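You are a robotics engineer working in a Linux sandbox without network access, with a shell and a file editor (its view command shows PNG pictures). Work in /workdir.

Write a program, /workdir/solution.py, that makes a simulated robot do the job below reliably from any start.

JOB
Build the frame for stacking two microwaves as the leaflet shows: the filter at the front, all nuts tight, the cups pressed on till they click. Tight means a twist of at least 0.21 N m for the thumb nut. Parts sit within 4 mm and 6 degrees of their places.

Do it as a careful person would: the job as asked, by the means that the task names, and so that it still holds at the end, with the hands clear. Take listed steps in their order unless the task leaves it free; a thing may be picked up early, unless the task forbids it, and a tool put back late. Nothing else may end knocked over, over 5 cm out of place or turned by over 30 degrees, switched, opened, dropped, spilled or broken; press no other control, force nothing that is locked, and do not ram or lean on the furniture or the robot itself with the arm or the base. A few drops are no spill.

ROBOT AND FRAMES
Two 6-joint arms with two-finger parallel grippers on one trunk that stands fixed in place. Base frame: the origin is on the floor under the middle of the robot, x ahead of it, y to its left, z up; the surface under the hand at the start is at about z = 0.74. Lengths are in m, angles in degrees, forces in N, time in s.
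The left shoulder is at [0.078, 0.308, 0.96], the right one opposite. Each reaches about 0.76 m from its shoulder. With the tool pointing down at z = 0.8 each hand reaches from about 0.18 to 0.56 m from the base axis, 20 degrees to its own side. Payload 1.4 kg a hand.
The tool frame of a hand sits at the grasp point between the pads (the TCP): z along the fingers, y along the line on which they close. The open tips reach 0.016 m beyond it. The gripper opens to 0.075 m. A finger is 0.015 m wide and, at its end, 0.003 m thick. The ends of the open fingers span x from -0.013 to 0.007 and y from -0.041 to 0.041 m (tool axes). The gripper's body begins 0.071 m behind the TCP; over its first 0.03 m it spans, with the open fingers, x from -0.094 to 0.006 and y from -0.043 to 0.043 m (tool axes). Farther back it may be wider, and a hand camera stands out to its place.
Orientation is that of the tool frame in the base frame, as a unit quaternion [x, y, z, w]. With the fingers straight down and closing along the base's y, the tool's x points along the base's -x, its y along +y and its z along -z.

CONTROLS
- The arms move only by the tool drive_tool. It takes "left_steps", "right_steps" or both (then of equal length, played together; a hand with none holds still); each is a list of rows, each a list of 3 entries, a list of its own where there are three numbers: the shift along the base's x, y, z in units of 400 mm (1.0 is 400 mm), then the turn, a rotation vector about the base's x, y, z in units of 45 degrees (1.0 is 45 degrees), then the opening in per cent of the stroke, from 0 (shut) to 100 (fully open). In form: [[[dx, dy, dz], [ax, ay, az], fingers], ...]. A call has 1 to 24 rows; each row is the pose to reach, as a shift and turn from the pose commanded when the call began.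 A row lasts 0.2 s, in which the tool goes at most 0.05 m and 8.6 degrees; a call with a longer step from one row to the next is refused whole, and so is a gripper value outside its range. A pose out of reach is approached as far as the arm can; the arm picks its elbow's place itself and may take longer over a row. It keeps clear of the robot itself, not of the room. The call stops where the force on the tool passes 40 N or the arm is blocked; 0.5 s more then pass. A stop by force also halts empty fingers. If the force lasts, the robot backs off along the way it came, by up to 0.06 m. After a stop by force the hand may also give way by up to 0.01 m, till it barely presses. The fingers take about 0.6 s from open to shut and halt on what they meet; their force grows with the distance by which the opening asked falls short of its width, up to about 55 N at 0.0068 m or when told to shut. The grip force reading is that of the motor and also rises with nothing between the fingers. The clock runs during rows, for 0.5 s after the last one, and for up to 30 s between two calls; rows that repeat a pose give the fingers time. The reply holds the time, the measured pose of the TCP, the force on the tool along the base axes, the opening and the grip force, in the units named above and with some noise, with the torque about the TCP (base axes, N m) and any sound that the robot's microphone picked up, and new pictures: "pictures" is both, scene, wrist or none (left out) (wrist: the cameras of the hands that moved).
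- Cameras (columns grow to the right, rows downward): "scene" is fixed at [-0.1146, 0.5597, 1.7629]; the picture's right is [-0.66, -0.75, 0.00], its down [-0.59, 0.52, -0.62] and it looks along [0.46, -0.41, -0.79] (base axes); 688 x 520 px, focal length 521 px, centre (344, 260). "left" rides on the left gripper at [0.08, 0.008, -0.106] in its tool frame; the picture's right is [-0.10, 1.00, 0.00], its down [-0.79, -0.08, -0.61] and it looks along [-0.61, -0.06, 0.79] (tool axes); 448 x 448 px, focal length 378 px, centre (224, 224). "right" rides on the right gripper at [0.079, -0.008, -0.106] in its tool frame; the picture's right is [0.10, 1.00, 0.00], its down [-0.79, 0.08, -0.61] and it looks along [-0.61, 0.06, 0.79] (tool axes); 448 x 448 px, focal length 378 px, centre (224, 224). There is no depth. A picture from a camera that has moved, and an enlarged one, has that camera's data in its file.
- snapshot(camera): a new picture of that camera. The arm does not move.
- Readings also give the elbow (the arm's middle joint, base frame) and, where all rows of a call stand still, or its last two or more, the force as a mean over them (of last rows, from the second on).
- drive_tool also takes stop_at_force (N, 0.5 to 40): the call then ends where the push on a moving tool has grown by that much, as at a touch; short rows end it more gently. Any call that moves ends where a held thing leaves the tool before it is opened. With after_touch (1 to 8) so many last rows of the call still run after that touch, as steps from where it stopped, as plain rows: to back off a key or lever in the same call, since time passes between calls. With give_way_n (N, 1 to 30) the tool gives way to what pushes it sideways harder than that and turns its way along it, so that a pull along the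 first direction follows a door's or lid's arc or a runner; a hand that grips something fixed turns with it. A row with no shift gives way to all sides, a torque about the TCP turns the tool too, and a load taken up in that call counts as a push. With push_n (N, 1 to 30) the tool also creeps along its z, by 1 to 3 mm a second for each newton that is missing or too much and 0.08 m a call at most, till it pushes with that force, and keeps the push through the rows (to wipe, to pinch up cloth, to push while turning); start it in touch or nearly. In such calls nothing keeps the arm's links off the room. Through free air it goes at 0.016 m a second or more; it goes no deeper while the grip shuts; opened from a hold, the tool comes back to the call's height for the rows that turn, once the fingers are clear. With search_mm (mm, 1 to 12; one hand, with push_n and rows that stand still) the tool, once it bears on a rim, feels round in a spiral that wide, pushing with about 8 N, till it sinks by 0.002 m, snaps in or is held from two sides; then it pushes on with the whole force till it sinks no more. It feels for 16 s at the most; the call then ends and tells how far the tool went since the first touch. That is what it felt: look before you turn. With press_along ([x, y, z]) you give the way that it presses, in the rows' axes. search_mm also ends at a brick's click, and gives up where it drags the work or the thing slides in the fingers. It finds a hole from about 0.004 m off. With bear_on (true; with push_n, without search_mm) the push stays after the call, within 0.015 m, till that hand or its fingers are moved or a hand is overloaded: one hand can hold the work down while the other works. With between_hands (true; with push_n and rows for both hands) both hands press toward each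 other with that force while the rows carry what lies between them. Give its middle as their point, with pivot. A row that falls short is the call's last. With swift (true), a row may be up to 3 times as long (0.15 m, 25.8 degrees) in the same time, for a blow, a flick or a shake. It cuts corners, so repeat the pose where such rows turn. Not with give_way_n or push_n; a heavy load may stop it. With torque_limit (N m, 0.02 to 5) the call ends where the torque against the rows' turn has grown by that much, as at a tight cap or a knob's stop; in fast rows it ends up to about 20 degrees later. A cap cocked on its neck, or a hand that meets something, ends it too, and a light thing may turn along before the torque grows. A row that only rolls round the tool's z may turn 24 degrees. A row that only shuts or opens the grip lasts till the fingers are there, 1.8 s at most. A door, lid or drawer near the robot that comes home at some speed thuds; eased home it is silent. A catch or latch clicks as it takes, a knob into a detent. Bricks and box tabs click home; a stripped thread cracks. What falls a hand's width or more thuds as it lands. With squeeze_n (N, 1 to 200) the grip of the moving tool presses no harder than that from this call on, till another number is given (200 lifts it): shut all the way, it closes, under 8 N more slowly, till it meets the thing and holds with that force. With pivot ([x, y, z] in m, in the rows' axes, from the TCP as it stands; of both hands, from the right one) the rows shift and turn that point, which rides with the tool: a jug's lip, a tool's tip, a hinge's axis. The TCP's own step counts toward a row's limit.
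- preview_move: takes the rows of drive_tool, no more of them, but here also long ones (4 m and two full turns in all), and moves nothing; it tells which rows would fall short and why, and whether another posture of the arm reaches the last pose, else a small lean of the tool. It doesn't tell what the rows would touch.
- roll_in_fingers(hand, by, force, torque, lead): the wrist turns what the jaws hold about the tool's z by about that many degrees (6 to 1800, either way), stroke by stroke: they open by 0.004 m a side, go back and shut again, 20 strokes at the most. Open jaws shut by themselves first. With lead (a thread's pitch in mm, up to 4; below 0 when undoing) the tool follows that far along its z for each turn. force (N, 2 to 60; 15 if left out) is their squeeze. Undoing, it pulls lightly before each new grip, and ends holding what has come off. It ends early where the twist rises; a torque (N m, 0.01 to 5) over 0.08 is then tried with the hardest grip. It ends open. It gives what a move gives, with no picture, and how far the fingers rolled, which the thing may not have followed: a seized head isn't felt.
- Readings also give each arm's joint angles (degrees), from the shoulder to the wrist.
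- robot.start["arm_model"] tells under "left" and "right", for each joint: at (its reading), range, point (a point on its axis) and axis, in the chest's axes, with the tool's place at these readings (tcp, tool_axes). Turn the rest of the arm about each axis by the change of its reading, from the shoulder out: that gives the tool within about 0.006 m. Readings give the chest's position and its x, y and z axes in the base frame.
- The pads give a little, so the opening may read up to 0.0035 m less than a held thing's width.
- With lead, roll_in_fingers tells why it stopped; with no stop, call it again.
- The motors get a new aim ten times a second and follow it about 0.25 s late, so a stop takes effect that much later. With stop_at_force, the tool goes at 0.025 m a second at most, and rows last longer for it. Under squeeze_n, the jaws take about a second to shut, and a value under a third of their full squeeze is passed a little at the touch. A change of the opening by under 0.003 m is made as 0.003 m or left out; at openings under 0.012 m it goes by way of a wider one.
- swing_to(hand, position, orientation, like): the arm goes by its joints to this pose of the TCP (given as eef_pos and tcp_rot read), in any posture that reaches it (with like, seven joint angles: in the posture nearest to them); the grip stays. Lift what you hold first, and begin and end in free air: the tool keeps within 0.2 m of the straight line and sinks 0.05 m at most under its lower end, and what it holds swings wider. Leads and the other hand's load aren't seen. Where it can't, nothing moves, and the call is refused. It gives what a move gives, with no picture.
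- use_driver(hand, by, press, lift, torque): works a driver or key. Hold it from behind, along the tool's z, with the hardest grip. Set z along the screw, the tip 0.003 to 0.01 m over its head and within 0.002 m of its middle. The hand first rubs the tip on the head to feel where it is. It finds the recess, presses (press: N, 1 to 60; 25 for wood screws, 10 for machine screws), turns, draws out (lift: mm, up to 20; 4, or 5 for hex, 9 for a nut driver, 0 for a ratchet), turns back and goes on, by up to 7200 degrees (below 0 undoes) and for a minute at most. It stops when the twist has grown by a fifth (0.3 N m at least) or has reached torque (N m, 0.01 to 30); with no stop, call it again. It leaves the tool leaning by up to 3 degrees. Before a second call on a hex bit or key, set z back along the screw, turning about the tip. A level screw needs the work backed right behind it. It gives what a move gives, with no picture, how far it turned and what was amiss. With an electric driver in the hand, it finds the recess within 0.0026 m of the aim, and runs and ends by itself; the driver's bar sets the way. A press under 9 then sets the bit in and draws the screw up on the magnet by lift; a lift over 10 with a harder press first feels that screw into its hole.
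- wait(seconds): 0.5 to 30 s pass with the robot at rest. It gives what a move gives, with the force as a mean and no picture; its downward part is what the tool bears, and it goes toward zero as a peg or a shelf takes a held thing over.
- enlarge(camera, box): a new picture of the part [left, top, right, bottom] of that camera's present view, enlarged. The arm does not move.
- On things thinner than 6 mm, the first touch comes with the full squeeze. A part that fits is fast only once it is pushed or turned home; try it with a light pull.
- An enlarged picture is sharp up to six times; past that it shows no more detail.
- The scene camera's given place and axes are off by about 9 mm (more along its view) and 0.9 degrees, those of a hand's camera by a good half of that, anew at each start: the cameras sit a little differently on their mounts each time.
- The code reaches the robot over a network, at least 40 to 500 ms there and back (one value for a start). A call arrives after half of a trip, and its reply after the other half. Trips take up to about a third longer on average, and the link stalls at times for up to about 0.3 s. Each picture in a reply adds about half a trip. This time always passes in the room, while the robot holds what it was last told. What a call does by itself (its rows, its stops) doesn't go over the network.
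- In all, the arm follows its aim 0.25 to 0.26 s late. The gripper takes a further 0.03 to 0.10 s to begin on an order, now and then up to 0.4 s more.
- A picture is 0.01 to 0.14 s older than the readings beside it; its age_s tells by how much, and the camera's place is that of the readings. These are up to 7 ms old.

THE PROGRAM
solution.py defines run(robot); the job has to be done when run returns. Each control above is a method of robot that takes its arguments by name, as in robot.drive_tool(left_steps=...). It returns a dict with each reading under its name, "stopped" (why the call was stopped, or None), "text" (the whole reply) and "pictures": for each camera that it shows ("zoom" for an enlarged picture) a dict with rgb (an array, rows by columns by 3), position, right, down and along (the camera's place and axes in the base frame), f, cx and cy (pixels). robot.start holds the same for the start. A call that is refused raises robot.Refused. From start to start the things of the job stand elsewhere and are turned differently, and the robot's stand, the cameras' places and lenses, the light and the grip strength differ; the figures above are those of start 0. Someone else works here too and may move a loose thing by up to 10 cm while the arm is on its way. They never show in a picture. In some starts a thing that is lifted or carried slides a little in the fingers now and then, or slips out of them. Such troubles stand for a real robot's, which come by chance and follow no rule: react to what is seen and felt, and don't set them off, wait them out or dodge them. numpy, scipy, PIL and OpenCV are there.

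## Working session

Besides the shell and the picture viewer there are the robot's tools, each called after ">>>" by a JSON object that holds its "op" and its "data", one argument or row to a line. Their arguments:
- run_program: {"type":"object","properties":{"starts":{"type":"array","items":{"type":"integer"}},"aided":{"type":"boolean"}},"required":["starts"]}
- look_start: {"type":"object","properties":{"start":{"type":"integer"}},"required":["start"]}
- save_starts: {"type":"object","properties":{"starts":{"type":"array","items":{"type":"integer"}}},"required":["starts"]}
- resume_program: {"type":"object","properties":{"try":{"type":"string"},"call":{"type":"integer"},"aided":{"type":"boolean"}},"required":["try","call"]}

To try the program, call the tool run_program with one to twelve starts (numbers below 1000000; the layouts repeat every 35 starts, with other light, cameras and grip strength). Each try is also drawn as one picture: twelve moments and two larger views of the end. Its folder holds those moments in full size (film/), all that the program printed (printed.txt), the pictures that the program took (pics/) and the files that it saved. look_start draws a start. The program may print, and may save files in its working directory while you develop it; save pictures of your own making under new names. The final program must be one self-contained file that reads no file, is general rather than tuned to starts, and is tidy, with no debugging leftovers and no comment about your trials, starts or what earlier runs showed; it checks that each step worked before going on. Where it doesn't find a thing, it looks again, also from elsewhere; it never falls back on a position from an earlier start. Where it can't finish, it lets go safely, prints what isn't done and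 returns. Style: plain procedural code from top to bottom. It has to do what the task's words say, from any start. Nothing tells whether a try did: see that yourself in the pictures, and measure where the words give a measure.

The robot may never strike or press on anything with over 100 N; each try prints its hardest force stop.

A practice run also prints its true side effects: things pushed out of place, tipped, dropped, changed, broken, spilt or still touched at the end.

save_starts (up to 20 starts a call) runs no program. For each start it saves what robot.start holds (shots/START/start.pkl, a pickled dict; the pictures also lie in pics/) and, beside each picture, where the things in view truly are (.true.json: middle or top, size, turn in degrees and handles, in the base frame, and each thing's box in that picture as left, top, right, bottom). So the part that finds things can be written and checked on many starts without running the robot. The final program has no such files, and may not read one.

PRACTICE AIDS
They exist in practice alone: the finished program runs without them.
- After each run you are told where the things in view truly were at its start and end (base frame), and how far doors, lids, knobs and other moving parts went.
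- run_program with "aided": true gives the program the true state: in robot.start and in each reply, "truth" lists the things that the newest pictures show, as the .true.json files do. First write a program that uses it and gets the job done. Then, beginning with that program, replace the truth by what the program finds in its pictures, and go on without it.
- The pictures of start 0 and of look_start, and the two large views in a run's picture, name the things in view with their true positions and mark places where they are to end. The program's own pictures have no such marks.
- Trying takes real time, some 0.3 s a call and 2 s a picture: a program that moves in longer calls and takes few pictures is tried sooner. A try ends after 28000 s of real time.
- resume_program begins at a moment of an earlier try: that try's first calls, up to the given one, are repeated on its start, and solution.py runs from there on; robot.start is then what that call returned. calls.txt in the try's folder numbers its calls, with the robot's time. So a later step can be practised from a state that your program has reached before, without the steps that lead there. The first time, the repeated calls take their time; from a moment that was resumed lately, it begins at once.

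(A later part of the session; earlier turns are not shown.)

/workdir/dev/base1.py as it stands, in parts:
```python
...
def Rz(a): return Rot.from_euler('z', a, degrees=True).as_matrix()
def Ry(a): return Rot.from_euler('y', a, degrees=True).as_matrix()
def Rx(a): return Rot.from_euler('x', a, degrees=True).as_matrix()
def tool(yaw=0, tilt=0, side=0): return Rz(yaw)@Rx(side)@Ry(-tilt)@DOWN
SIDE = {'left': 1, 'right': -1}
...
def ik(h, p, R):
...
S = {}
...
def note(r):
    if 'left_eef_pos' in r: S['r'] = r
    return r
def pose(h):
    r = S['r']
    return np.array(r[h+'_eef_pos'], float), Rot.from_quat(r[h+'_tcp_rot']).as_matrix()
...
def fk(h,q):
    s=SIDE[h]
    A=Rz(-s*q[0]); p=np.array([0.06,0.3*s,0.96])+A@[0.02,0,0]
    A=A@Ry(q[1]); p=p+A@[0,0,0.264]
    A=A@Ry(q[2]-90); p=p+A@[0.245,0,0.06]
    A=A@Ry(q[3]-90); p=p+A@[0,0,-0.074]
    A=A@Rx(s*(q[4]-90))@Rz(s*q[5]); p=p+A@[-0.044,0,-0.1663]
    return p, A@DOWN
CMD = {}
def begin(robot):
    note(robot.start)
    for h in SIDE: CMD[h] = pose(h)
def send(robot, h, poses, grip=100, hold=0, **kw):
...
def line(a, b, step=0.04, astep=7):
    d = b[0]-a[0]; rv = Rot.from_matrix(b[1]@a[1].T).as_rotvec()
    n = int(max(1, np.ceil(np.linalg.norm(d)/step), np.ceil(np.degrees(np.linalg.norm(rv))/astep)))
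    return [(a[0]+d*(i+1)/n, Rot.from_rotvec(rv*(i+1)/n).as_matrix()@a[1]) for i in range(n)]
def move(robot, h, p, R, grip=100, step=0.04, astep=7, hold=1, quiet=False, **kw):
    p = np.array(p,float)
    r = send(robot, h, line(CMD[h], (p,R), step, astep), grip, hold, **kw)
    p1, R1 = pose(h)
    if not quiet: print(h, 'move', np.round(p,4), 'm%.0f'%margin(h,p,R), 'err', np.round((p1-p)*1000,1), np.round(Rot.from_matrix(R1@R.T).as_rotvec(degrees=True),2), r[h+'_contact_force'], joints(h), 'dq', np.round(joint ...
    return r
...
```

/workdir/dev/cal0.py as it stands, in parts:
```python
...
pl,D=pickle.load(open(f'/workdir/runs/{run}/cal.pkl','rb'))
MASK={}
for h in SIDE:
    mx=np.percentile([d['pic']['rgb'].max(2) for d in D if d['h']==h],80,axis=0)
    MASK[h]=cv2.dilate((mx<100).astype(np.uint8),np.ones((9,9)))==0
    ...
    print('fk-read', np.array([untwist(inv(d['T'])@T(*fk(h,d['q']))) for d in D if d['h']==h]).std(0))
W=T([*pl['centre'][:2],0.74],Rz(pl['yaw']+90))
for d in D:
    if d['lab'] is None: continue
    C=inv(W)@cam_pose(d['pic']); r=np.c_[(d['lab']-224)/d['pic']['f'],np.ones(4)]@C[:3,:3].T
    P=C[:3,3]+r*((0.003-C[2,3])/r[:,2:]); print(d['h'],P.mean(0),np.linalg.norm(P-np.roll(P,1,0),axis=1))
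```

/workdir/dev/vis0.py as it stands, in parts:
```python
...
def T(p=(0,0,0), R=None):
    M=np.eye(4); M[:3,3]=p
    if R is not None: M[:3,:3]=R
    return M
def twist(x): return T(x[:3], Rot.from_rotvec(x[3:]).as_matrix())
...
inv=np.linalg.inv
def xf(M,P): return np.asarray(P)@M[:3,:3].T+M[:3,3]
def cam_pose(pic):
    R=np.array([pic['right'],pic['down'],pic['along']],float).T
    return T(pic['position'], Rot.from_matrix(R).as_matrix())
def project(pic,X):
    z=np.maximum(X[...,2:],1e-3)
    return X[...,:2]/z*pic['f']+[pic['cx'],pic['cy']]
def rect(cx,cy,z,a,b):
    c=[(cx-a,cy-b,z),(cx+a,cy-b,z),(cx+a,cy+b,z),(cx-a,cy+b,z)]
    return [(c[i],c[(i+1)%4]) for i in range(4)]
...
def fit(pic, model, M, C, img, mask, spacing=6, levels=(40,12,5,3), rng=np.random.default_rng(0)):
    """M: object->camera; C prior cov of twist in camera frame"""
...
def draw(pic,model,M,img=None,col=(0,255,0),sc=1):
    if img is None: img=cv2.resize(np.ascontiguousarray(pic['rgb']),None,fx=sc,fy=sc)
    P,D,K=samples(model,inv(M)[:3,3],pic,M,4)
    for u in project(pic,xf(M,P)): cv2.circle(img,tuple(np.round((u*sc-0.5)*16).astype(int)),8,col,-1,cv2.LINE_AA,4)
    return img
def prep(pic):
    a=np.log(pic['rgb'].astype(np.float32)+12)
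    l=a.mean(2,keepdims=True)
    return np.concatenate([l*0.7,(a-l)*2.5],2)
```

```bash
cd /workdir; python3 - <<'EOF'
s=open('dev/cal0.py').read()
s=s[:s.index("for h in SIDE:\n    m=np.array([untwist")]
s+='''
W=T([*pl['centre'][:2],0.74],Rz(pl['yaw']+90))
LAB=[-0.085,0,0.02,0.07]
def mk(LAB,full=True): return dict(lines=rect(0,0,0.003,.16,.26)+rect(LAB[0],LAB[1],0.003,LAB[2],LAB[3]),cyl=[(x,y,0.011,0.06,0.004) for x in (-.13,.13) for y in (-.23,.23)] if full else [])
model=mk(LAB)
def truecam(d,th):
    q=d['q']+th[:6]
    return T(*fk(d['h'],q))@inv(T(*fk(d['h'],d['q'])))@cam_pose(d['pic'])@twist(th[6:12]*[1e-3,1e-3,1e-3,.01745,.01745,.01745])
PR=np.array([3,3,3,3,3,3,5,5,5,1,1,1.])
TH={}
for h in SIDE:
    E=[d for d in D if d['h']==h]
    Lc=np.array([a for a,b in rect(LAB[0],LAB[1],0.003,LAB[2],LAB[3])])
    def f(th):
        o=[th/PR]
        for d in E:
            if d['lab'] is None: continue
            u=project(d['pic'],xf(inv(truecam(d,th))@W,Lc))
            best=min((np.roll(d['lab'][::s],k,0)-u for k in range(4) for s in (1,-1)),key=lambda e:(e**2).sum())
            o.append(best.ravel()/2)
        return np.concatenate(o)
    th=least_squares(f,np.zeros(12)).x; print(h,'lab',th,np.std(f(th)[12:])*2)
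    for it,(sp,sr,lv) in enumerate([(0.005,0.015,(20,8,4,3)),(0.003,0.008,(10,4,3)),(0.002,0.005,(8,4,3))]):
        for d in E:
            d['M0']=inv(truecam(d,th))@W
            d['fit']=fit(d['pic'],model,d['M0'],np.diag([sp**2]*3+[sr**2]*3),prep(d['pic']),MASK[h],levels=lv)
        def f(th,cat=True):
            o=[]
            for d in E:
                F=d['fit']
                if F is None: continue
                k=F['w']>0.3
                u=project(d['pic'],xf(inv(truecam(d,th))@W,F['P'][k])); o.append(((u-F['u'][k])*F['n'][k]).sum(1))
            return np.concatenate([th/PR]+[x/3 for x in o]) if cat else o
        th=least_squares(f,th,loss='soft_l1').x; print(h,it,th,np.median(np.abs(f(th)[12:]))*3*1.48)
    print(np.round([np.sqrt(np.mean(x**2)) for x in f(th,False)],1))
    TH[h]=th
pickle.dump((W,D,TH),open(f'/tmp/{run}.pkl','wb'))
sel=D[0:6]+D[26:32]
ims=[draw(d['pic'],model,d['fit']['M'],draw(d['pic'],model,inv(truecam(d,TH[d['h']]))@W),(255,0,255)) for d in sel]
im=np.vstack([np.hstack(ims[i:i+4]) for i in (0,4,8)])
cv2.imwrite('/workdir/m.png',im[...,::-1])
'''
open('dev/cal0.py','w').write(s)
EOF
time python3 dev/cal0.py 006_start1;  python3 dev/cal0.py 006_start0
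```

```text
left lab [-1.8448  0.5263 -1.3799  1.0511 -1.8124 -0.3841  2.1391 -4.1238 -1.8316  0.4418  0.3097  0.0418] 1.2443587745787899
left 0 [-0.9757  1.5052 -1.6178  1.2968 -1.5543  0.1091  0.3841 -3.017   8.7332 -0.2322  0.862   0.3081] 1.2743836234568917
left 1 [-0.9824  1.304  -1.3785  1.2188 -1.5423  0.1087  0.8644 -3.5187 11.1842 -0.3253  0.7799  0.3445] 0.9717691928725545
left 2 [-0.9558  1.2404 -1.2414  1.1176 -1.5207  0.2727  0.8633 -3.6815 11.3342 -0.3616  0.7244  0.4241] 0.8886141665968634
[1.3 1.5 0.7 1.3 1.4 0.5 0.6 1.4 0.9 1.1 1.2 1.2 1.2 1.1 0.6 3.9 0.3 1.4 2.  0.6 0.7 0.9 0.1 0.7 1.2 1.8]
right lab [ 0.304   0.5581  0.5799 -1.8921  1.6621 -1.282  -0.1881 -1.0009 -6.0092 -0.3325  0.0325 -0.1264] 0.7867231440741992
right 0 [ 0.2802  0.7175  0.0911 -0.976   1.0274 -1.0521 -0.1276  3.9379  2.6384  0.5375  0.1298 -0.3533] 1.6057788457040358
right 1 [ 0.2632  0.8901 -0.3108 -0.6492  1.0495 -0.899   0.7939  2.6795  4.2297  0.4185  0.0786 -0.5294] 1.509824587060553
right 2 [ 0.3554  0.8568 -0.371  -0.5592  1.1124 -0.9464  0.4335  2.3747  4.4796  0.4047  0.0539 -0.4418] 1.4194592544270996
[2.3 1.1 1.  0.7 2.6 1.2 1.7 2.5 0.8 4.6 1.3 1.1 0.3 0.8 1.3 0.8 0.9 1.3 2.3 1.9 2.5 1.  1.7 1.3 1.2 1.7]
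left lab [-0.5694  1.4811 -1.6677  3.0687  1.5874 -0.942   8.1622 -5.4123 -9.3741  0.2149  0.36   -0.5059] 1.3193358511762958
left 0 [ 0.7143  2.7458 -4.5981  4.6039  2.6976  1.5249  1.7854  4.0666 -5.6012  1.7167 -0.6634 -0.1917] 3.002568559037594
left 1 [ 0.7751  2.789  -4.5614  4.506   2.7283  1.7067  1.0997  6.6321 -6.894   2.0769 -0.5966 -0.0867] 2.834479443618083
left 2 [ 0.9101  2.5936 -4.2564  4.2835  2.8888  1.7389  0.4997  8.6104 -6.1961  2.4173 -0.4892 -0.1812] 2.8390795252303005
[2.1 2.7 2.3 4.3 4.2 1.9 1.7 2.6 3.7 2.4 1.2 4.3 1.3 0.9 3.4 1.9 3.4 5.6 4.2 2.5 3.1 4.4 1.7 2.7 2.5 3.7]
right lab [-1.6102  1.9192 -0.1883  0.8873 -0.0867  1.6895  4.0687 -0.3756 -2.1943 -0.2585 -0.0133 -0.2734] 1.5857563165666761
right 0 [-0.9418  1.5672 -0.8801  1.8923 -0.3547  2.4321  2.1698  0.0183 16.9946  0.1164  0.2595 -0.2267] 2.1966945304194136
right 1 [-0.8874  1.5152 -0.9035  1.96   -0.3274  2.549   2.1923 -0.4578 18.4805  0.0652  0.2609 -0.3402] 2.104582853960634
right 2 [-0.8254  1.5926 -0.9377  1.8927 -0.243   2.439   1.9163 -1.308  18.1687 -0.0832  0.2449 -0.1948] 2.084817789028947
[0.4 2.9 2.2 5.5 1.9 2.2 0.8 2.7 1.9 2.  2.3 1.5 3.3 3.9 3.5 1.6 2.9 2.3 1.4 2.3 1.5 1.2 1.3 2.2 0.7 1. ]
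real	0m10.365s
user	0m19.111s
sys	0m0.196s
```

View /workdir/m.png

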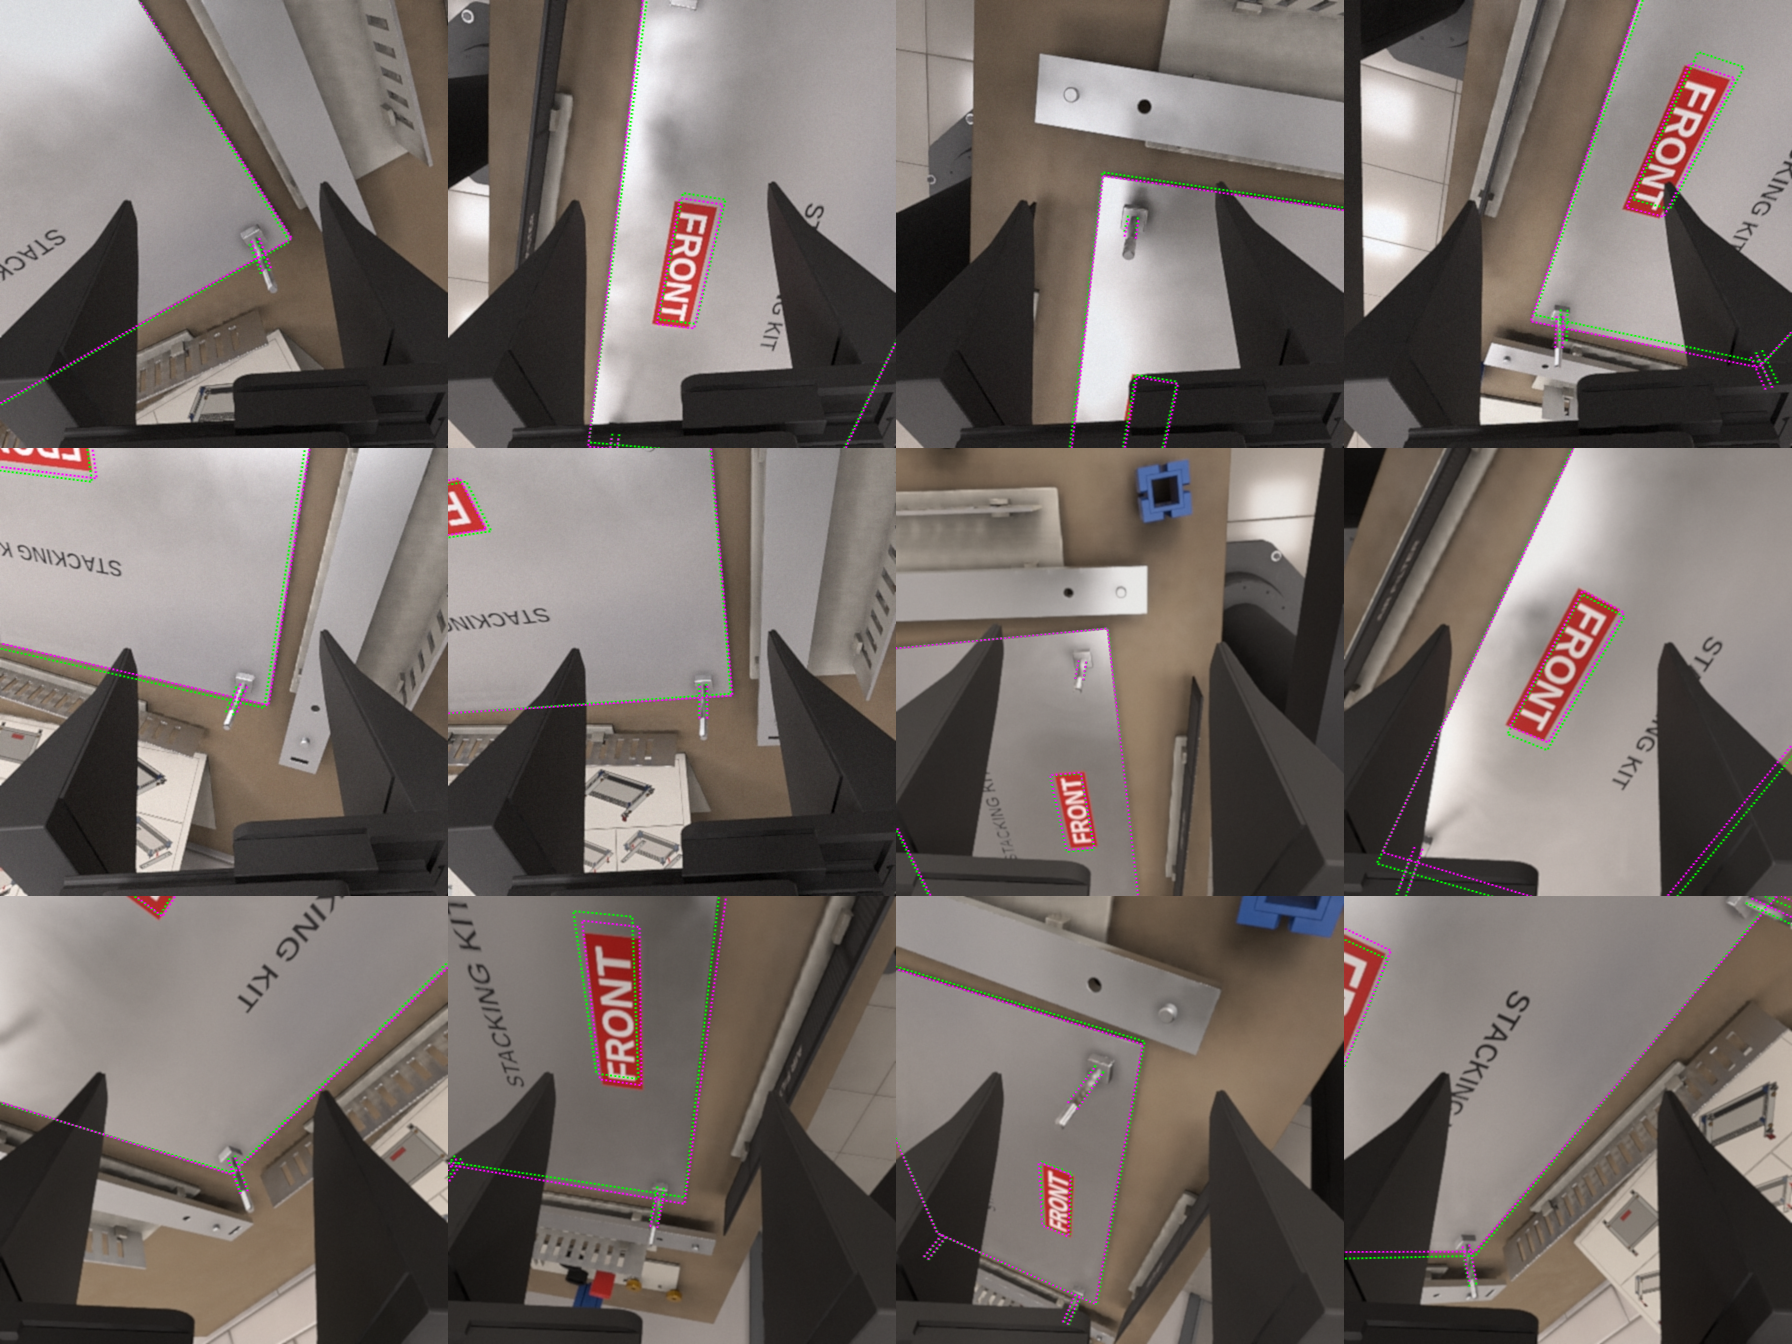

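```bash
cd /workdir; cat > dev/cal1.py <<'EOF'
exec(open('/workdir/dev/base1.py').read()); exec(open('/workdir/dev/vis0.py').read())
from scipy.optimize import least_squares
run=sys.argv[1]
W,D,TH=pickle.load(open(f'/tmp/{run}.pkl','rb'))
MASK={}
for h in SIDE:
    mx=np.percentile([d['pic']['rgb'].max(2) for d in D if d['h']==h],80,axis=0)
    MASK[h]=cv2.dilate((mx<100).astype(np.uint8),np.ones((9,9)))==0
def mk(g): 
    return dict(lines=rect(0,0,0.003,g[4],g[5])+rect(g[0],g[1],0.003,g[2],g[3]),cyl=[(x,y,0.011,0.08,g[8]) for x in (-g[6],g[6]) for y in (-g[7],g[7])])
g=np.array([-0.085,0,0.02,0.07,.16,.26,.13,.23,0.004])
def dP(F):
    K=F['K']; P=F['P']; G=np.zeros((len(K),3,9))
    lab=(K>=4)&(K<8); G[lab,0,0]=1; G[lab,1,1]=1
    G[K==5,0,2]=1; G[K==7,0,2]=-1; G[K==4,1,3]=-1; G[K==6,1,3]=1
    c=K>=100; G[c,0,6]=np.sign(P[c,0]); G[c,1,7]=np.sign(P[c,1])
    return G
for it in range(4):
    model=mk(g); H=np.eye(11)*1e2; b=np.zeros(11); rs=[]
    for d in D:
        C=np.diag([0.006**2]*3+[0.02**2]*3)
        F=d['fit']=fit(d['pic'],model,d['fit']['M'],C,prep(d['pic']),MASK[d['h']],levels=(10,4,3) if it<2 else (4,3))
        X=xf(F['M'],F['P']); n=F['n']; f=d['pic']['f']
        gg=np.c_[n*f/X[:,2:], -(n*X[:,:2]).sum(1)*f/X[:,2]**2]
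        J=np.c_[gg,np.cross(X,gg)]; x=X[:,:2]/X[:,2:]
        Jg=np.c_[np.einsum('ni,ij,njk->nk',gg,F['M'][:3,:3],dP(F)),(x*n).sum(1)*f*0,(x*n).sum(1)*f*(x**2).sum(1)]
        w=F['w']; A=(J.T*w)@J+inv(C)*.25; B=(J.T*w)@Jg
        H+=(Jg.T*w)@Jg-B.T@inv(A)@B; b+=(Jg.T*w)@F['res']; rs.append(F['res'][w>0.1])
    x=np.linalg.solve(H,b); g+=x[:9]; print(g,x[9:],np.median(np.abs(np.concatenate(rs)))*1.48)
pickle.dump((W,D,TH),open(f'/tmp/{run}b.pkl','wb'))
EOF
python3 dev/cal1.py 006_start0; python3 dev/cal1.py 006_start1
```

```text
[-0.0861 -0.0002  0.0199  0.0694  0.16    0.26    0.1299  0.2299  0.004 ] [ 0.     -0.0018] 0.11076662054177731
[-0.0868 -0.0004  0.0199  0.0692  0.16    0.26    0.1299  0.2299  0.004 ] [0.     0.0013] 0.10549509303417086
[-0.0871 -0.0004  0.0199  0.0691  0.16    0.26    0.1298  0.2299  0.004 ] [0.     0.0005] 0.10467927869204813
[-0.0874 -0.0003  0.0199  0.0691  0.16    0.26    0.1298  0.2298  0.004 ] [0.     0.0018] 0.10330740654551934
[-0.0869 -0.0003  0.0199  0.0698  0.16    0.26    0.13    0.23    0.004 ] [ 0.     -0.0038] 0.10221877714388604
[-0.0875 -0.0001  0.0199  0.0699  0.16    0.26    0.1301  0.2301  0.004 ] [ 0.     -0.0006] 0.0995921724906702
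[-0.0879  0.0001  0.0199  0.0698  0.16    0.26    0.13    0.2301  0.004 ] [ 0.     -0.0002] 0.09901110278785621
[-0.0883  0.0003  0.0198  0.0698  0.16    0.26    0.13    0.2301  0.004 ] [0.     0.0003] 0.09928275243106921
```

```bash
cd /workdir; sed -i 's/g=np.array(\[-0.085,0,0.02,0.07/g=np.array([-0.09,0,0.02,0.07/' dev/cal1.py; python3 dev/cal1.py 006_start0 | tail -1; python3 dev/cal1.py 006_start1 | tail -1
cat > dev/cal2.py <<'EOF'
exec(open('/workdir/dev/base1.py').read()); exec(open('/workdir/dev/vis0.py').read())
from scipy.optimize import least_squares
def frames(h,q):
    s=SIDE[h]; out=[]
    A=Rz(-s*q[0]); p=np.array([0.06,0.3*s,0.96]); out.append((p,np.array([0,0,-s*1.]),A)); p=p+A@[0.02,0,0]
    A=A@Ry(q[1]); out.append((p,A[:,1],A)); p=p+A@[0,0,0.264]
    A=A@Ry(q[2]-90); out.append((p,A[:,1],A)); p=p+A@[0.245,0,0.06]
    A=A@Ry(q[3]-90); out.append((p,A[:,1],A)); p=p+A@[0,0,-0.074]
    A=A@Rx(s*(q[4]-90)); out.append((p,s*A[:,0],A)); A=A@Rz(s*q[5]); out.append((p,s*A[:,2],A))
    return out
if __name__=='__main__':
  for run in sys.argv[1:]:
    W,D,TH=pickle.load(open(f'/tmp/{run}b.pkl','rb'))
    for h in SIDE:
        print(run,h)
        for d in D:
            if d['h']!=h: continue
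            F=d['fit']; Ct=W@inv(F['M']); Cr=cam_pose(d['pic'])
            Tt=Ct@inv(d['mount'])
            sd=np.sqrt(np.diag(F['post']))
            if sd[3:].max()>0.003: continue
            qe=ik(h,Tt[:3,3],Tt[:3,:3])
            print(np.round(d['q']), 'tcp',np.round((Tt[:3,3]-d['T'][:3,3])*1000,1),'rot',np.round(Rot.from_matrix(Ct[:3,:3]@Cr[:3,:3].T).as_rotvec(degrees=True),1),'dq',np.round(qe-d['q'],1) if qe is not None else None, 'sd %.2f'%np.degrees(sd[3:].max()))
EOF
python3 dev/cal2.py 006_start0
```

```text
[-0.0896  0.0002  0.0194  0.0693  0.16    0.26    0.1296  0.2299  0.004 ] [0.     0.0012] 0.10301380155683437
[-0.09    0.0003  0.0197  0.0697  0.16    0.26    0.13    0.2302  0.004 ] [ 0.     -0.0002] 0.09338830350595961
006_start0 left
[ 49.  28.  77.  74.  87. -19.] tcp [ 2.2 17.7  2.6] rot [5.  0.4 0.3] dq [-0.6  1.1 -1.5  4.3  3.1 -0.3] sd 0.12
[-4. 29. 71. 76. 72.  5.] tcp [-4.7  1.1  1.7] rot [ 1.2  3.9 -0.1] dq [ 0.3  2.8 -4.5  5.5  1.4  0.1] sd 0.12
[ 5. 17. 93. 59. 84.  2.] tcp [-6.4  4.3  0.1] rot [1.7 3.5 0.6] dq [ 0.1  1.9 -2.7  4.4  1.6  0.4] sd 0.09
[ 18.  20.  83.  71. 112. -27.] tcp [-4.3  8.   5.8] rot [2.7 2.1 0.7] dq [-0.2  1.3 -2.2  3.9  1.9  0.3] sd 0.11
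[  4.  32.  67.  78.  88. -15.] tcp [-5.8  3.7  2.4] rot [1.9 3.3 0.1] dq [ 0.2  2.3 -3.6  4.8  1.7  0.3] sd 0.16
[ 39.  28.  89.  62. 117.  40.] tcp [-2.5  7.5  1.8] rot [3.3 1.3 0.4] dq [ 0.1  1.5 -1.9  3.7  1.7  0.5] sd 0.07
[25.  2. 99. 78. 77. 87.] tcp [ 1.3  3.7 -0.8] rot [3.  1.8 0.4] dq [ 0.2  2.3 -2.7  3.2  1.8  0.7] sd 0.15
[52. 25. 76. 76. 88. -6.] tcp [ 0.9 17.   1. ] rot [4.8 0.4 0.5] dq [-0.6  1.  -1.2  4.1  2.7 -0.1] sd 0.11
[-15. -14. 127.  58.  84. -84.] tcp [-2.2  5.7 -1.1] rot [1.  3.4 0.5] dq [-0.1  2.8 -2.   2.2  2.   0.1] sd 0.08
[ 34.  45.  53.  76. 104.  -1.] tcp [-5.   9.8  1.3] rot [3.8 1.5 0.7] dq [ 0.2  1.8 -2.8  4.6  2.4  0.7] sd 0.14
[19. 25. 94. 69. 74. 91.] tcp [2.8 0.7 1.9] rot [ 2.6  2.2 -0. ] dq [ 0.5  2.7 -4.7  4.6  1.7  0.8] sd 0.13
[ 26.   8. 106.  69.  85. -35.] tcp [ 1.1 15.1  5.2] rot [3.8 2.1 0.3] dq [-1.3  1.8 -2.5  4.2  2.6 -0.8] sd 0.14
006_start0 right
[29. 19. 94. 47. 94. 81.] tcp [  7.9  -6.5 -14.8] rot [-0.4  3.1 -2.4] dq [-1.6  3.6 -2.4  1.7 -0.7  1.2] sd 0.08
[ 44.  14.  99.  52.  89. -47.] tcp [ -3.1  -6.  -15. ] rot [-2.1  2.6 -2.8] dq [-0.4  2.6 -0.2  0.9  0.3  2.5] sd 0.12
[  0. -22. 143.  37.  84. -94.] tcp [ -5.3   5.4 -20.2] rot [ 1.3  2.9 -2.5] dq [ 1.4  3.2  1.7 -2.6  0.1  4.1] sd 0.07
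[ 46.  53.  44.  62. 102. 101.] tcp [ 13.4 -13.  -19.2] rot [-1.4  2.3 -2.4] dq [-2.   3.8 -3.6  2.5 -0.6  0.6] sd 0.12
[25. 22. 94. 76. 88. 44.] tcp [  5.   -2.  -11.3] rot [-1.5  2.2 -3.1] dq [-1.1  3.3 -1.4  0.5 -0.1  2.1] sd 0.09
[ 41.  44.  53.  75. 100.  19.] tcp [  5.3  -5.3 -15. ] rot [-1.4  2.3 -2.8] dq [-1.2  3.9 -3.3  2.3 -0.2  1.6] sd 0.08
[ 23.  32.  76.  81.  80. -54.] tcp [-5.6 -1.4 -6.4] rot [-1.6  2.7 -3. ] dq [-0.1  1.9 -0.5  1.2 -0.1  2.9] sd 0.09
[ -2.  24.  90.  44.  87. -98.] tcp [ -6.7   4.4 -18.7] rot [ 1.3  3.  -2.4] dq [ 0.5  1.9  0.4  0.5 -0.2  3.2] sd 0.06
[42. 47. 53. 62. 86. 12.] tcp [  4.   -3.6 -13.7] rot [-1.9  3.1 -2.5] dq [-0.8  5.  -6.1  4.5 -0.1  1.8] sd 0.08
[ 3. 32. 69. 77. 73.  4.] tcp [ 2.7  5.6 -8.7] rot [ 0.4  3.4 -2.5] dq [ 0.3  3.5 -3.   2.  -0.6  2.9] sd 0.08
[25. 18. 95. 57. 97. 23.] tcp [  3.8  -1.  -12.7] rot [-0.5  2.8 -2.6] dq [-0.9  3.8 -2.2  1.3 -0.5  1.8] sd 0.06
[35. 58. 34. 82. 95.  9.] tcp [  0.6  -4.  -17.8] rot [-1.5  2.2 -2.8] dq [-0.5  4.4 -4.2  2.6  0.1  2.2] sd 0.13
[ 32.  12. 101.  66.  87. -40.] tcp [ -6.    1.  -10.6] rot [-1.8  2.6 -2.7] dq [ 0.5  2.5 -0.1  0.6  0.2  3.2] sd 0.09
[ 30.   5. 107.  76. 102.  -8.] tcp [ -0.2  -1.2 -13.5] rot [-0.8  1.7 -2.7] dq [-0.9  2.5  0.9 -1.2 -0.4  1.8] sd 0.14
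[ 29.   9. 107.  66.  86.  61.] tcp [  6.5  -4.2 -12.9] rot [-1.3  2.5 -3. ] dq [-1.6  3.3 -0.6 -0.  -0.1  1.5] sd 0.10
```

```bash
cd /workdir; cat > dev/cal3.py <<'EOF'
exec(open('/workdir/dev/cal2.py').read().split("if __name__")[0])
def torque(h,q):
    Fr=frames(h,q); p,R=fk(h,q)
    ms=[(1,1.3,(Fr[1][0]+Fr[2][0])/2),(2,0.9,(Fr[2][0]+Fr[3][0])/2),(3,0.45,(Fr[3][0]+Fr[4][0])/2),(4,0.35,Fr[4][0]),(5,0.8,p-0.044*R[:,0]-0.1*R[:,2])]
    return np.array([sum(m*Fr[j][1]@np.cross(c-Fr[j][0],[0,0,-9.81]) for k,m,c in ms if k>=j) for j in range(6)])
def feats(d,kinds):
    h,q=d['h'],d['q']; Fr=frames(h,q); tau=torque(h,q); cols=[];names=[];pr=[]
    tw=[np.r_[np.cross(p,a),a]*np.pi/180 for p,a,A in Fr]
    C=cam_pose(d['pic'])
    def add(n,v,s): cols.append(v); names.append(n); pr.append(s)
    qc=ik(h,*d['cmd'])
    for j in range(6):
        add(f'o{j}',tw[j],5)
        if 'gain' in kinds: add(f'g{j}',tw[j]*np.radians(q[j]-[0,20,90,60,90,0][j]),3)
        if 'tau' in kinds and j in (1,2,3,4): add(f't{j}',tw[j]*tau[j],2)
        if 'sin' in kinds: add(f's{j}',tw[j]*np.sin(np.radians(q[j])),3); add(f'c{j}',tw[j]*np.cos(np.radians(q[j])),3)
        if 'sin2' in kinds: add(f'S{j}',tw[j]*np.sin(2*np.radians(q[j])),1); add(f'C{j}',tw[j]*np.cos(2*np.radians(q[j])),1)
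        if 'back' in kinds: add(f'b{j}',tw[j]*np.sign(q[j]-d['prev'][j]),1)
        if 'lag' in kinds: add(f'l{j}',tw[j]*(q[j]-qc[j]),1)
        if 'geo' in kinds:
            p,a,A=Fr[j]
            for k in range(3): add(f'p{j}{k}',np.r_[A[:,k],0,0,0]*1e-3,2); add(f'r{j}{k}',np.r_[np.cross(p,A[:,k]),A[:,k]]*np.pi/180,0.5)
    for k in range(3):
        add(f'cp{k}',np.r_[C[:3,k],0,0,0]*1e-3,6); add(f'cr{k}',np.r_[np.cross(C[:3,3],C[:3,k]),C[:3,k]]*np.pi/180,1)
        add(f'wp{k}',np.r_[np.eye(3)[k],0,0,0]*1e-3,0.4 if 'base' not in kinds else 10); add(f'wr{k}',np.r_[np.cross([0.45,0,0.74],np.eye(3)[k]),np.eye(3)[k]]*np.pi/180,[0.01,0.01,0.3][k] if 'base' not in kinds else 3)
    return np.array(cols).T,names,np.array(pr)
def Ad(M):
    R=M[:3,:3]; p=M[:3,3]; S=np.cross(np.eye(3),p)
    return np.block([[R,S@R],[np.zeros((3,3)),R]])
from scipy.linalg import logm, expm
def lg(M):
    L=np.real(logm(M)); return np.r_[L[:3,3],L[2,1],L[0,2],L[1,0]]
def ex(x):
    L=np.zeros((4,4)); L[:3,:3]=np.cross(np.eye(3),x[3:]); L[:3,3]=x[:3]; return expm(L)
def solve(E,W,kinds,noise=(0.0003,0.0015)):
    A=[];b=[];Ws=[]
    for d in E:
        F=d['fit']; Ct=W@inv(F['M']); Cr=cam_pose(d['pic']); J,names,pr=feats(d,kinds)
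        G=Ad(inv(Ct)); y=lg(Ct@inv(Cr))
        C=F['post']*2+np.diag([noise[0]**2]*3+[noise[1]**2]*3); L=np.linalg.cholesky(inv(C)).T
        A.append(L@G@J); b.append(L@G@y)
    w=np.ones(len(E))
    for it in range(8):
        H=sum(wi*a.T@a for wi,a in zip(w,A))+np.diag(1/pr**2); x=np.linalg.solve(H,sum(wi*a.T@y for wi,a,y in zip(w,A,b)))
        r=np.array([((y-a@x)**2).sum() for a,y in zip(A,b)]); w=1/(1+r/30)
    loo=[]
    for wi,a,y in zip(w,A,b):
        x2=np.linalg.solve(H-wi*a.T@a,H@x-wi*a.T@y); loo.append(((y-a@x2)**2).sum())
    return x,names,np.median(r),np.median(loo),np.sqrt(np.diag(inv(H)))
if __name__=='__main__':
  for run in sys.argv[1:]:
    W,D,TH=pickle.load(open(f'/tmp/{run}b.pkl','rb'))
    for h in SIDE:
        E=[d for d in D if d['h']==h]
        for i,d in enumerate(E): d['prev']=E[i-1]['q'] if i else np.array([-45,0,100,70,90,0])
        print(run,h)
        for kinds in (['tau'],['gain'],['sin'],['geo'],['back'],['lag'],['tau','base'],['tau','gain'],['tau','sin'],['tau','back'],['tau','geo'],['tau','gain','back'],['tau','sin','sin2'],['tau','sin','sin2','back']):
            x,n,r,loo,sd=solve(E,W,kinds); print('  ',kinds,'%.1f %.1f'%(r,loo))
EOF
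python3 dev/cal3.py 006_start0 006_start1
```

```text
006_start0 left
   ['tau'] 18.1 24.4
   ['gain'] 15.9 19.7
   ['sin'] 16.6 21.6
   ['geo'] 16.2 23.4
   ['back'] 19.1 25.2
   ['lag'] 20.0 29.2
   ['tau', 'base'] 4.5 6.3
   ['tau', 'gain'] 13.9 18.0
   ['tau', 'sin'] 15.1 19.6
   ['tau', 'back'] 14.9 19.8
   ['tau', 'geo'] 15.1 23.9
   ['tau', 'gain', 'back'] 11.5 18.1
   ['tau', 'sin', 'sin2'] 14.4 19.7
   ['tau', 'sin', 'sin2', 'back'] 11.2 20.3
006_start0 right
   ['tau'] 20.1 28.6
   ['gain'] 21.0 27.9
   ['sin'] 21.0 28.1
   ['geo'] 17.5 25.1
   ['back'] 18.9 24.7
   ['lag'] 18.6 26.2
   ['tau', 'base'] 9.2 11.8
   ['tau', 'gain'] 19.2 25.3
   ['tau', 'sin'] 18.3 25.2
   ['tau', 'back'] 12.8 17.9
   ['tau', 'geo'] 15.9 28.7
   ['tau', 'gain', 'back'] 12.0 19.6
   ['tau', 'sin', 'sin2'] 12.9 27.1
   ['tau', 'sin', 'sin2', 'back'] 10.2 20.5
006_start1 left
   ['tau'] 12.2 16.5
   ['gain'] 12.5 24.4
   ['sin'] 12.6 26.1
   ['geo'] 14.2 21.6
   ['back'] 17.7 24.1
   ['lag'] 15.6 23.5
   ['tau', 'base'] 7.5 10.7
   ['tau', 'gain'] 11.0 17.6
   ['tau', 'sin'] 10.7 18.0
   ['tau', 'back'] 7.3 12.7
   ['tau', 'geo'] 10.4 16.2
   ['tau', 'gain', 'back'] 7.6 12.5
   ['tau', 'sin', 'sin2'] 9.2 20.6
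   ['tau', 'sin', 'sin2', 'back'] 7.5 12.1
006_start1 right
   ['tau'] 12.3 15.3
   ['gain'] 13.0 18.2
   ['sin'] 9.2 13.3
   ['geo'] 9.7 14.1
   ['back'] 10.7 14.7
   ['lag'] 14.0 18.6
   ['tau', 'base'] 6.3 8.3
   ['tau', 'gain'] 9.6 12.5
   ['tau', 'sin'] 10.1 13.9
   ['tau', 'back'] 7.9 11.0
   ['tau', 'geo'] 7.0 11.5
   ['tau', 'gain', 'back'] 7.9 12.5
   ['tau', 'sin', 'sin2'] 10.2 14.4
   ['tau', 'sin', 'sin2', 'back'] 7.7 15.5
```

```bash
cd /workdir; cat > /tmp/t.py <<'EOF'
exec(open('/workdir/dev/cal3.py').read().split("if __name__=='__main__':\n  for run in sys.argv[1:]:\n    W,D,TH=pickle.load(open(f'/tmp/{run}b.pkl','rb'))\n    for h in SIDE:\n        E=")[0])
for run in ['006_start0','006_start1']:
    W,D,TH=pickle.load(open(f'/tmp/{run}b.pkl','rb'))
    for h in SIDE:
        E=[d for d in D if d['h']==h]
        for i,d in enumerate(E): d['prev']=E[i-1]['q'] if i else np.array([-45,0,100,70,90,0])
        print(run,h)
        for kinds in (['base'],['tau','base'],['tau','base','back'],['tau','base','lag'],['base','back'],['tau','base','back','gain'],['tau','base','back','geo'],['tau','base','back','sin'],['tau','base','back','lag']):
            x,n,r,loo,sd=solve(E,W,kinds,(0.0001,0.0005)); print('  ',kinds,'%.1f %.1f'%(r,loo))
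        x,n,r,loo,sd=solve(E,W,['tau','base','back'])
        print(' '.join('%s=%.2f(%.2f)'%z for z in sorted(zip(n,x,sd))))
EOF
python3 /tmp/t.py
```

```text
006_start0 left
   ['base'] 18.1 24.2
   ['tau', 'base'] 10.4 18.5
   ['tau', 'base', 'back'] 7.6 11.6
   ['tau', 'base', 'lag'] 11.0 15.5
   ['base', 'back'] 11.2 21.1
   ['tau', 'base', 'back', 'gain'] 6.9 11.4
   ['tau', 'base', 'back', 'geo'] 6.5 12.8
   ['tau', 'base', 'back', 'sin'] 5.7 13.5
   ['tau', 'base', 'back', 'lag'] 6.3 11.4
b0=-0.10(0.02) b1=-0.04(0.03) b2=-0.01(0.03) b3=-0.02(0.03) b4=-0.03(0.02) b5=-0.03(0.02) cp0=-0.73(2.00) cp1=-0.36(0.50) cp2=-7.36(0.68) cr0=0.69(0.05) cr1=-0.17(0.57) cr2=-0.17(0.73) o0=-0.46(1.06) o1=0.88(0.24) o2=-1.29(0.81) o3=2.77(0.34) o4=1.78(0.06) o5=1.11(0.92) t1=0.04(0.01) t2=0.27(0.15) t3=0.37(0.25) t4=0.95(0.30) wp0=11.39(5.57) wp1=-6.23(7.23) wp2=6.62(2.07) wr0=-0.01(0.07) wr1=-1.34(0.11) wr2=-1.38(1.06)
006_start0 right
   ['base'] 46.3 58.4
   ['tau', 'base'] 24.8 33.4
   ['tau', 'base', 'back'] 11.7 19.1
   ['tau', 'base', 'lag'] 14.4 22.0
   ['base', 'back'] 17.2 28.6
   ['tau', 'base', 'back', 'gain'] 13.2 24.8
   ['tau', 'base', 'back', 'geo'] 8.7 22.7
   ['tau', 'base', 'back', 'sin'] 9.8 26.9
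   ['tau', 'base', 'back', 'lag'] 13.3 27.0
b0=-0.14(0.01) b1=-0.02(0.04) b2=-0.00(0.03) b3=-0.02(0.02) b4=-0.03(0.02) b5=-0.05(0.02) cp0=3.29(2.00) cp1=-0.87(0.52) cp2=9.25(0.72) cr0=0.14(0.04) cr1=0.06(0.57) cr2=0.03(0.73) o0=-1.28(1.06) o1=0.10(0.25) o2=-0.05(0.62) o3=3.37(0.26) o4=-0.60(0.06) o5=2.33(0.92) t1=0.04(0.01) t2=-0.06(0.11) t3=0.61(0.16) t4=0.74(0.40) wp0=9.17(5.58) wp1=5.07(7.23) wp2=-3.42(1.85) wr0=-0.09(0.07) wr1=-0.92(0.12) wr2=0.75(1.06)
006_start1 left
   ['base'] 45.8 63.4
   ['tau', 'base'] 22.2 34.9
   ['tau', 'base', 'back'] 8.8 18.6
   ['tau', 'base', 'lag'] 13.4 27.0
   ['base', 'back'] 20.1 29.9
   ['tau', 'base', 'back', 'gain'] 9.2 20.0
   ['tau', 'base', 'back', 'geo'] 6.4 16.8
   ['tau', 'base', 'back', 'sin'] 7.5 19.0
   ['tau', 'base', 'back', 'lag'] 8.5 17.1
b0=-0.15(0.02) b1=0.01(0.03) b2=0.02(0.03) b3=-0.00(0.03) b4=-0.01(0.02) b5=-0.04(0.02) cp0=2.10(2.01) cp1=-2.33(0.50) cp2=8.00(0.58) cr0=-0.06(0.05) cr1=0.52(0.57) cr2=0.16(0.73) o0=-0.99(1.06) o1=-0.15(0.24) o2=-0.61(0.72) o3=0.59(0.34) o4=-1.74(0.06) o5=0.34(0.92) t1=0.07(0.01) t2=0.14(0.13) t3=0.42(0.19) t4=0.87(0.26) wp0=1.72(5.57) wp1=-0.07(7.23) wp2=1.73(1.92) wr0=-0.06(0.06) wr1=-0.94(0.09) wr2=-0.41(1.06)
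006_start1 right
   ['base'] 20.2 28.7
   ['tau', 'base'] 20.8 29.5
   ['tau', 'base', 'back'] 6.1 10.4
   ['tau', 'base', 'lag'] 11.7 17.3
   ['base', 'back'] 10.5 15.9
   ['tau', 'base', 'back', 'gain'] 5.6 11.2
   ['tau', 'base', 'back', 'geo'] 5.3 13.5
   ['tau', 'base', 'back', 'sin'] 4.2 9.8
   ['tau', 'base', 'back', 'lag'] 4.7 8.7
b0=-0.14(0.02) b1=-0.05(0.04) b2=-0.05(0.03) b3=-0.03(0.02) b4=-0.01(0.02) b5=-0.04(0.02) cp0=1.33(2.00) cp1=-0.30(0.47) cp2=1.53(0.62) cr0=0.31(0.04) cr1=-0.06(0.57) cr2=-0.27(0.73) o0=0.38(1.06) o1=0.45(0.20) o2=0.25(0.50) o3=-1.04(0.34) o4=1.06(0.05) o5=-0.85(0.92) t1=0.04(0.01) t2=0.05(0.09) t3=0.48(0.13) t4=1.03(0.37) wp0=1.94(5.57) wp1=1.18(7.23) wp2=5.93(1.87) wr0=-0.07(0.07) wr1=-1.07(0.10) wr2=0.33(1.06)
```

```bash
cd /workdir; cat dev/base1.py > solution.py; cat >> solution.py <<'EOF'
def run(robot):
    begin(robot)
    h='left'
    out=open('log.txt','w')
    L=[]
    for p,R in (([0.40,0.24,0.88],tool(0,5)),([0.62,0.24,0.88],tool(0,38))):
        move(robot,h,p,R,quiet=True)
        q0=ik(h,*CMD[h])
        amp=np.array([0.6,2.0,2.0,1.2,0.9,0.9])
        seq=list(np.linspace(0,1,16))+list(np.linspace(1,-1,31))+list(np.linspace(-1,1,31))+[-1,1,0,0,0,0.5,-0.5,0.7,0.7]
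        for k,s in enumerate(seq):
            q=q0+amp*s
            r=send(robot,h,[fk(h,q)])
            L.append(np.r_[q-q0,ik(h,*pose(h))-q0,r[h+'_contact_force'],r['t']])
    np.save('fr.npy',np.array(L))
    r=robot.snapshot(camera=h); print(r.keys(), r['text'],file=out)
    move(robot,h,[0.42,0.1,0.86],tool(0,5),grip=0,quiet=True)
    move(robot,h,[0.42,0.1,0.79],tool(0,5),grip=0,quiet=True,hold=3)
    print(S['r']['text'],file=out)
    r=move(robot,h,[0.42,0.1,0.73],tool(0,5),grip=0,step=0.004,stop_at_force=6,quiet=True)
    print(r['text'],file=out)
    for i in range(2):
        r=note(robot.drive_tool(left_steps=[[[0,0,0],[0,0,0],0]]*3)); print(r[h+'_eef_pos'],r[h+'_contact_force'],file=out)
    r=note(robot.drive_tool(left_steps=[[[0,0,0.04/0.4],[0,0,0],0]]*3)); print(r[h+'_eef_pos'],r[h+'_contact_force'],file=out)
    CMD[h]=pose(h)
    move(robot,h,[0.41,0.24,0.86],tool(0,5),grip=0,quiet=True)
    move(robot,h,[0.41,0.235,0.78],tool(0,5),grip=0,quiet=True,hold=3)
    robot.snapshot(camera=h)
    for i in range(12):
        r=move(robot,h,CMD[h][0]-[0.008,0,0],tool(0,5),grip=0,quiet=True,hold=2)
        print(CMD[h][0],r[h+'_eef_pos'],r[h+'_contact_force'],r['stopped'],file=out)
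        if r['stopped']: break
    r=robot.snapshot(camera=h)
    print([t for t in r['truth'] if 'plate' in t['name']],file=out)
    out.close()
EOF
```

```text
(no output)
```

>>> {"op": "run_program", "data": {
  "starts": [0],
  "aided": true
}}

```text
start 0: the program crashed; ended at 64 s after 80 calls; force stops 0; side effects: none; picture: runs/007_start0/film.png
truly, at the start (base frame, m): stacking plate middle [0.495, 0.01, 0.781], turned -89.0 degrees; air filter middle [0.263, 0.022, 0.772], turned -94.0 degrees; short vent panel middle [0.488, 0.4, 0.772], turned 0.0 degrees; top rail middle [0.497, 0.325, 0.768], turned -90.0 degrees; rear stop middle [0.444, 0.512, 0.772], turned -13.0 degrees; corner pillar middle [0.485, 0.642, 0.765], turned 26.0 degrees; corner pillar middle [0.642, 0.497, 0.765], turned -77.0 degrees; long vent panel middle [0.706, -0.015, 0.772], turned -93.0 degrees; short vent panel middle [0.506, -0.382, 0.772], turned -2.0 degrees; top rail middle [0.518, -0.307, 0.768], turned -92.0 degrees; rear stop middle [0.259, -0.616, 0.764], turned -58.0 degrees; corner pillar middle [0.284, -0.382, 0.765], turned 95.0 degrees; corner pillar middle [0.461, -0.655, 0.765], turned 165.0 degrees; thumb nut middle [0.318, 0.565, 0.755], turned -48.0 degrees; foot cup middle [0.502, 0.556, 0.757], turned -90.0 degrees; thumb nut middle [0.394, 0.549, 0.755], turned 10.0 degrees
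truly, at the end (base frame, m): stacking plate middle [0.495, 0.01, 0.781], turned -89.0 degrees; air filter middle [0.263, 0.022, 0.772], turned -94.0 degrees; short vent panel middle [0.488, 0.4, 0.772], turned 0.0 degrees; top rail middle [0.497, 0.325, 0.768], turned -90.0 degrees; rear stop middle [0.444, 0.512, 0.772], turned -13.0 degrees; corner pillar middle [0.485, 0.642, 0.765], turned 26.0 degrees; corner pillar middle [0.642, 0.497, 0.765], turned -77.0 degrees; long vent panel middle [0.706, -0.015, 0.772], turned -93.0 degrees; short vent panel middle [0.506, -0.382, 0.772], turned -2.0 degrees; top rail middle [0.518, -0.307, 0.768], turned -92.0 degrees; rear stop middle [0.259, -0.616, 0.764], turned -58.0 degrees; corner pillar middle [0.284, -0.382, 0.765], turned 95.0 degrees; corner pillar middle [0.461, -0.655, 0.765], turned 165.0 degrees; thumb nut middle [0.318, 0.565, 0.755], turned -48.0 degrees; foot cup middle [0.502, 0.556, 0.757], turned -90.0 degrees; thumb nut middle [0.394, 0.549, 0.755], turned 10.0 degrees
Traceback (most recent call last):
  File "solution.py", line 95, in run
    r=send(robot,h,[fk(h,q)])
  File "solution.py", line 60, in send
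    r = note(robot.drive_tool(**{h+'_steps': rows}, **kw))
             ~~~~~~~~~~~~~~~~^^^^^^^^^^^^^^^^^^^^^^^^^^^^
Refused: row 1 steps farther than a row can; nothing moved
```

```bash
cd /workdir; R=$(ls -d runs/* | tail -1); grep -v '^right\|^chest' $R/log.txt; python3 - <<EOF
import numpy as np
try:
    import matplotlib; print('mpl')
except Exception as e: print(e)
import cv2
L=np.load('$R/fr.npy'); n=len(L)//2
im=np.full((600,1800,3),255,np.uint8)
for k in range(2):
    A=L[k*n:(k+1)*n]
    for j in range(6):
        s=130/np.abs(A[:,j]).max()
        P=np.c_[300*j+150+A[:,j]*s,300*k+150-A[:,6+j]*s].astype(int)
        cv2.line(im,(300*j+20,300*k+280),(300*j+280,300*k+20),(200,200,200))
        cv2.polylines(im,[P[:78]],False,(255,0,0))
        for i,p in enumerate(P): cv2.circle(im,tuple(p),2 if i<78 else 4,(0,0,0) if i<78 else (0,0,255),-1 if i<78 else 1)
        cv2.putText(im,'J%d amp %.1f'%(j,130/s),(300*j+5,300*k+20),0,0.5,(0,0,0))
cv2.imwrite('m.png',im)
EOF
```

```text
No module named 'matplotlib'Traceback (most recent call last):
  File "<stdin>", line 6, in <module>
    fid = stack.enter_context(open(os.fspath(file), "rb"))
                              ~~~~^^^^^^^^^^^^^^^^^^^^^^^
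FileNotFoundError: [Errno 2] No such file or directory: 'runs/007_start0/fr.npy'
```

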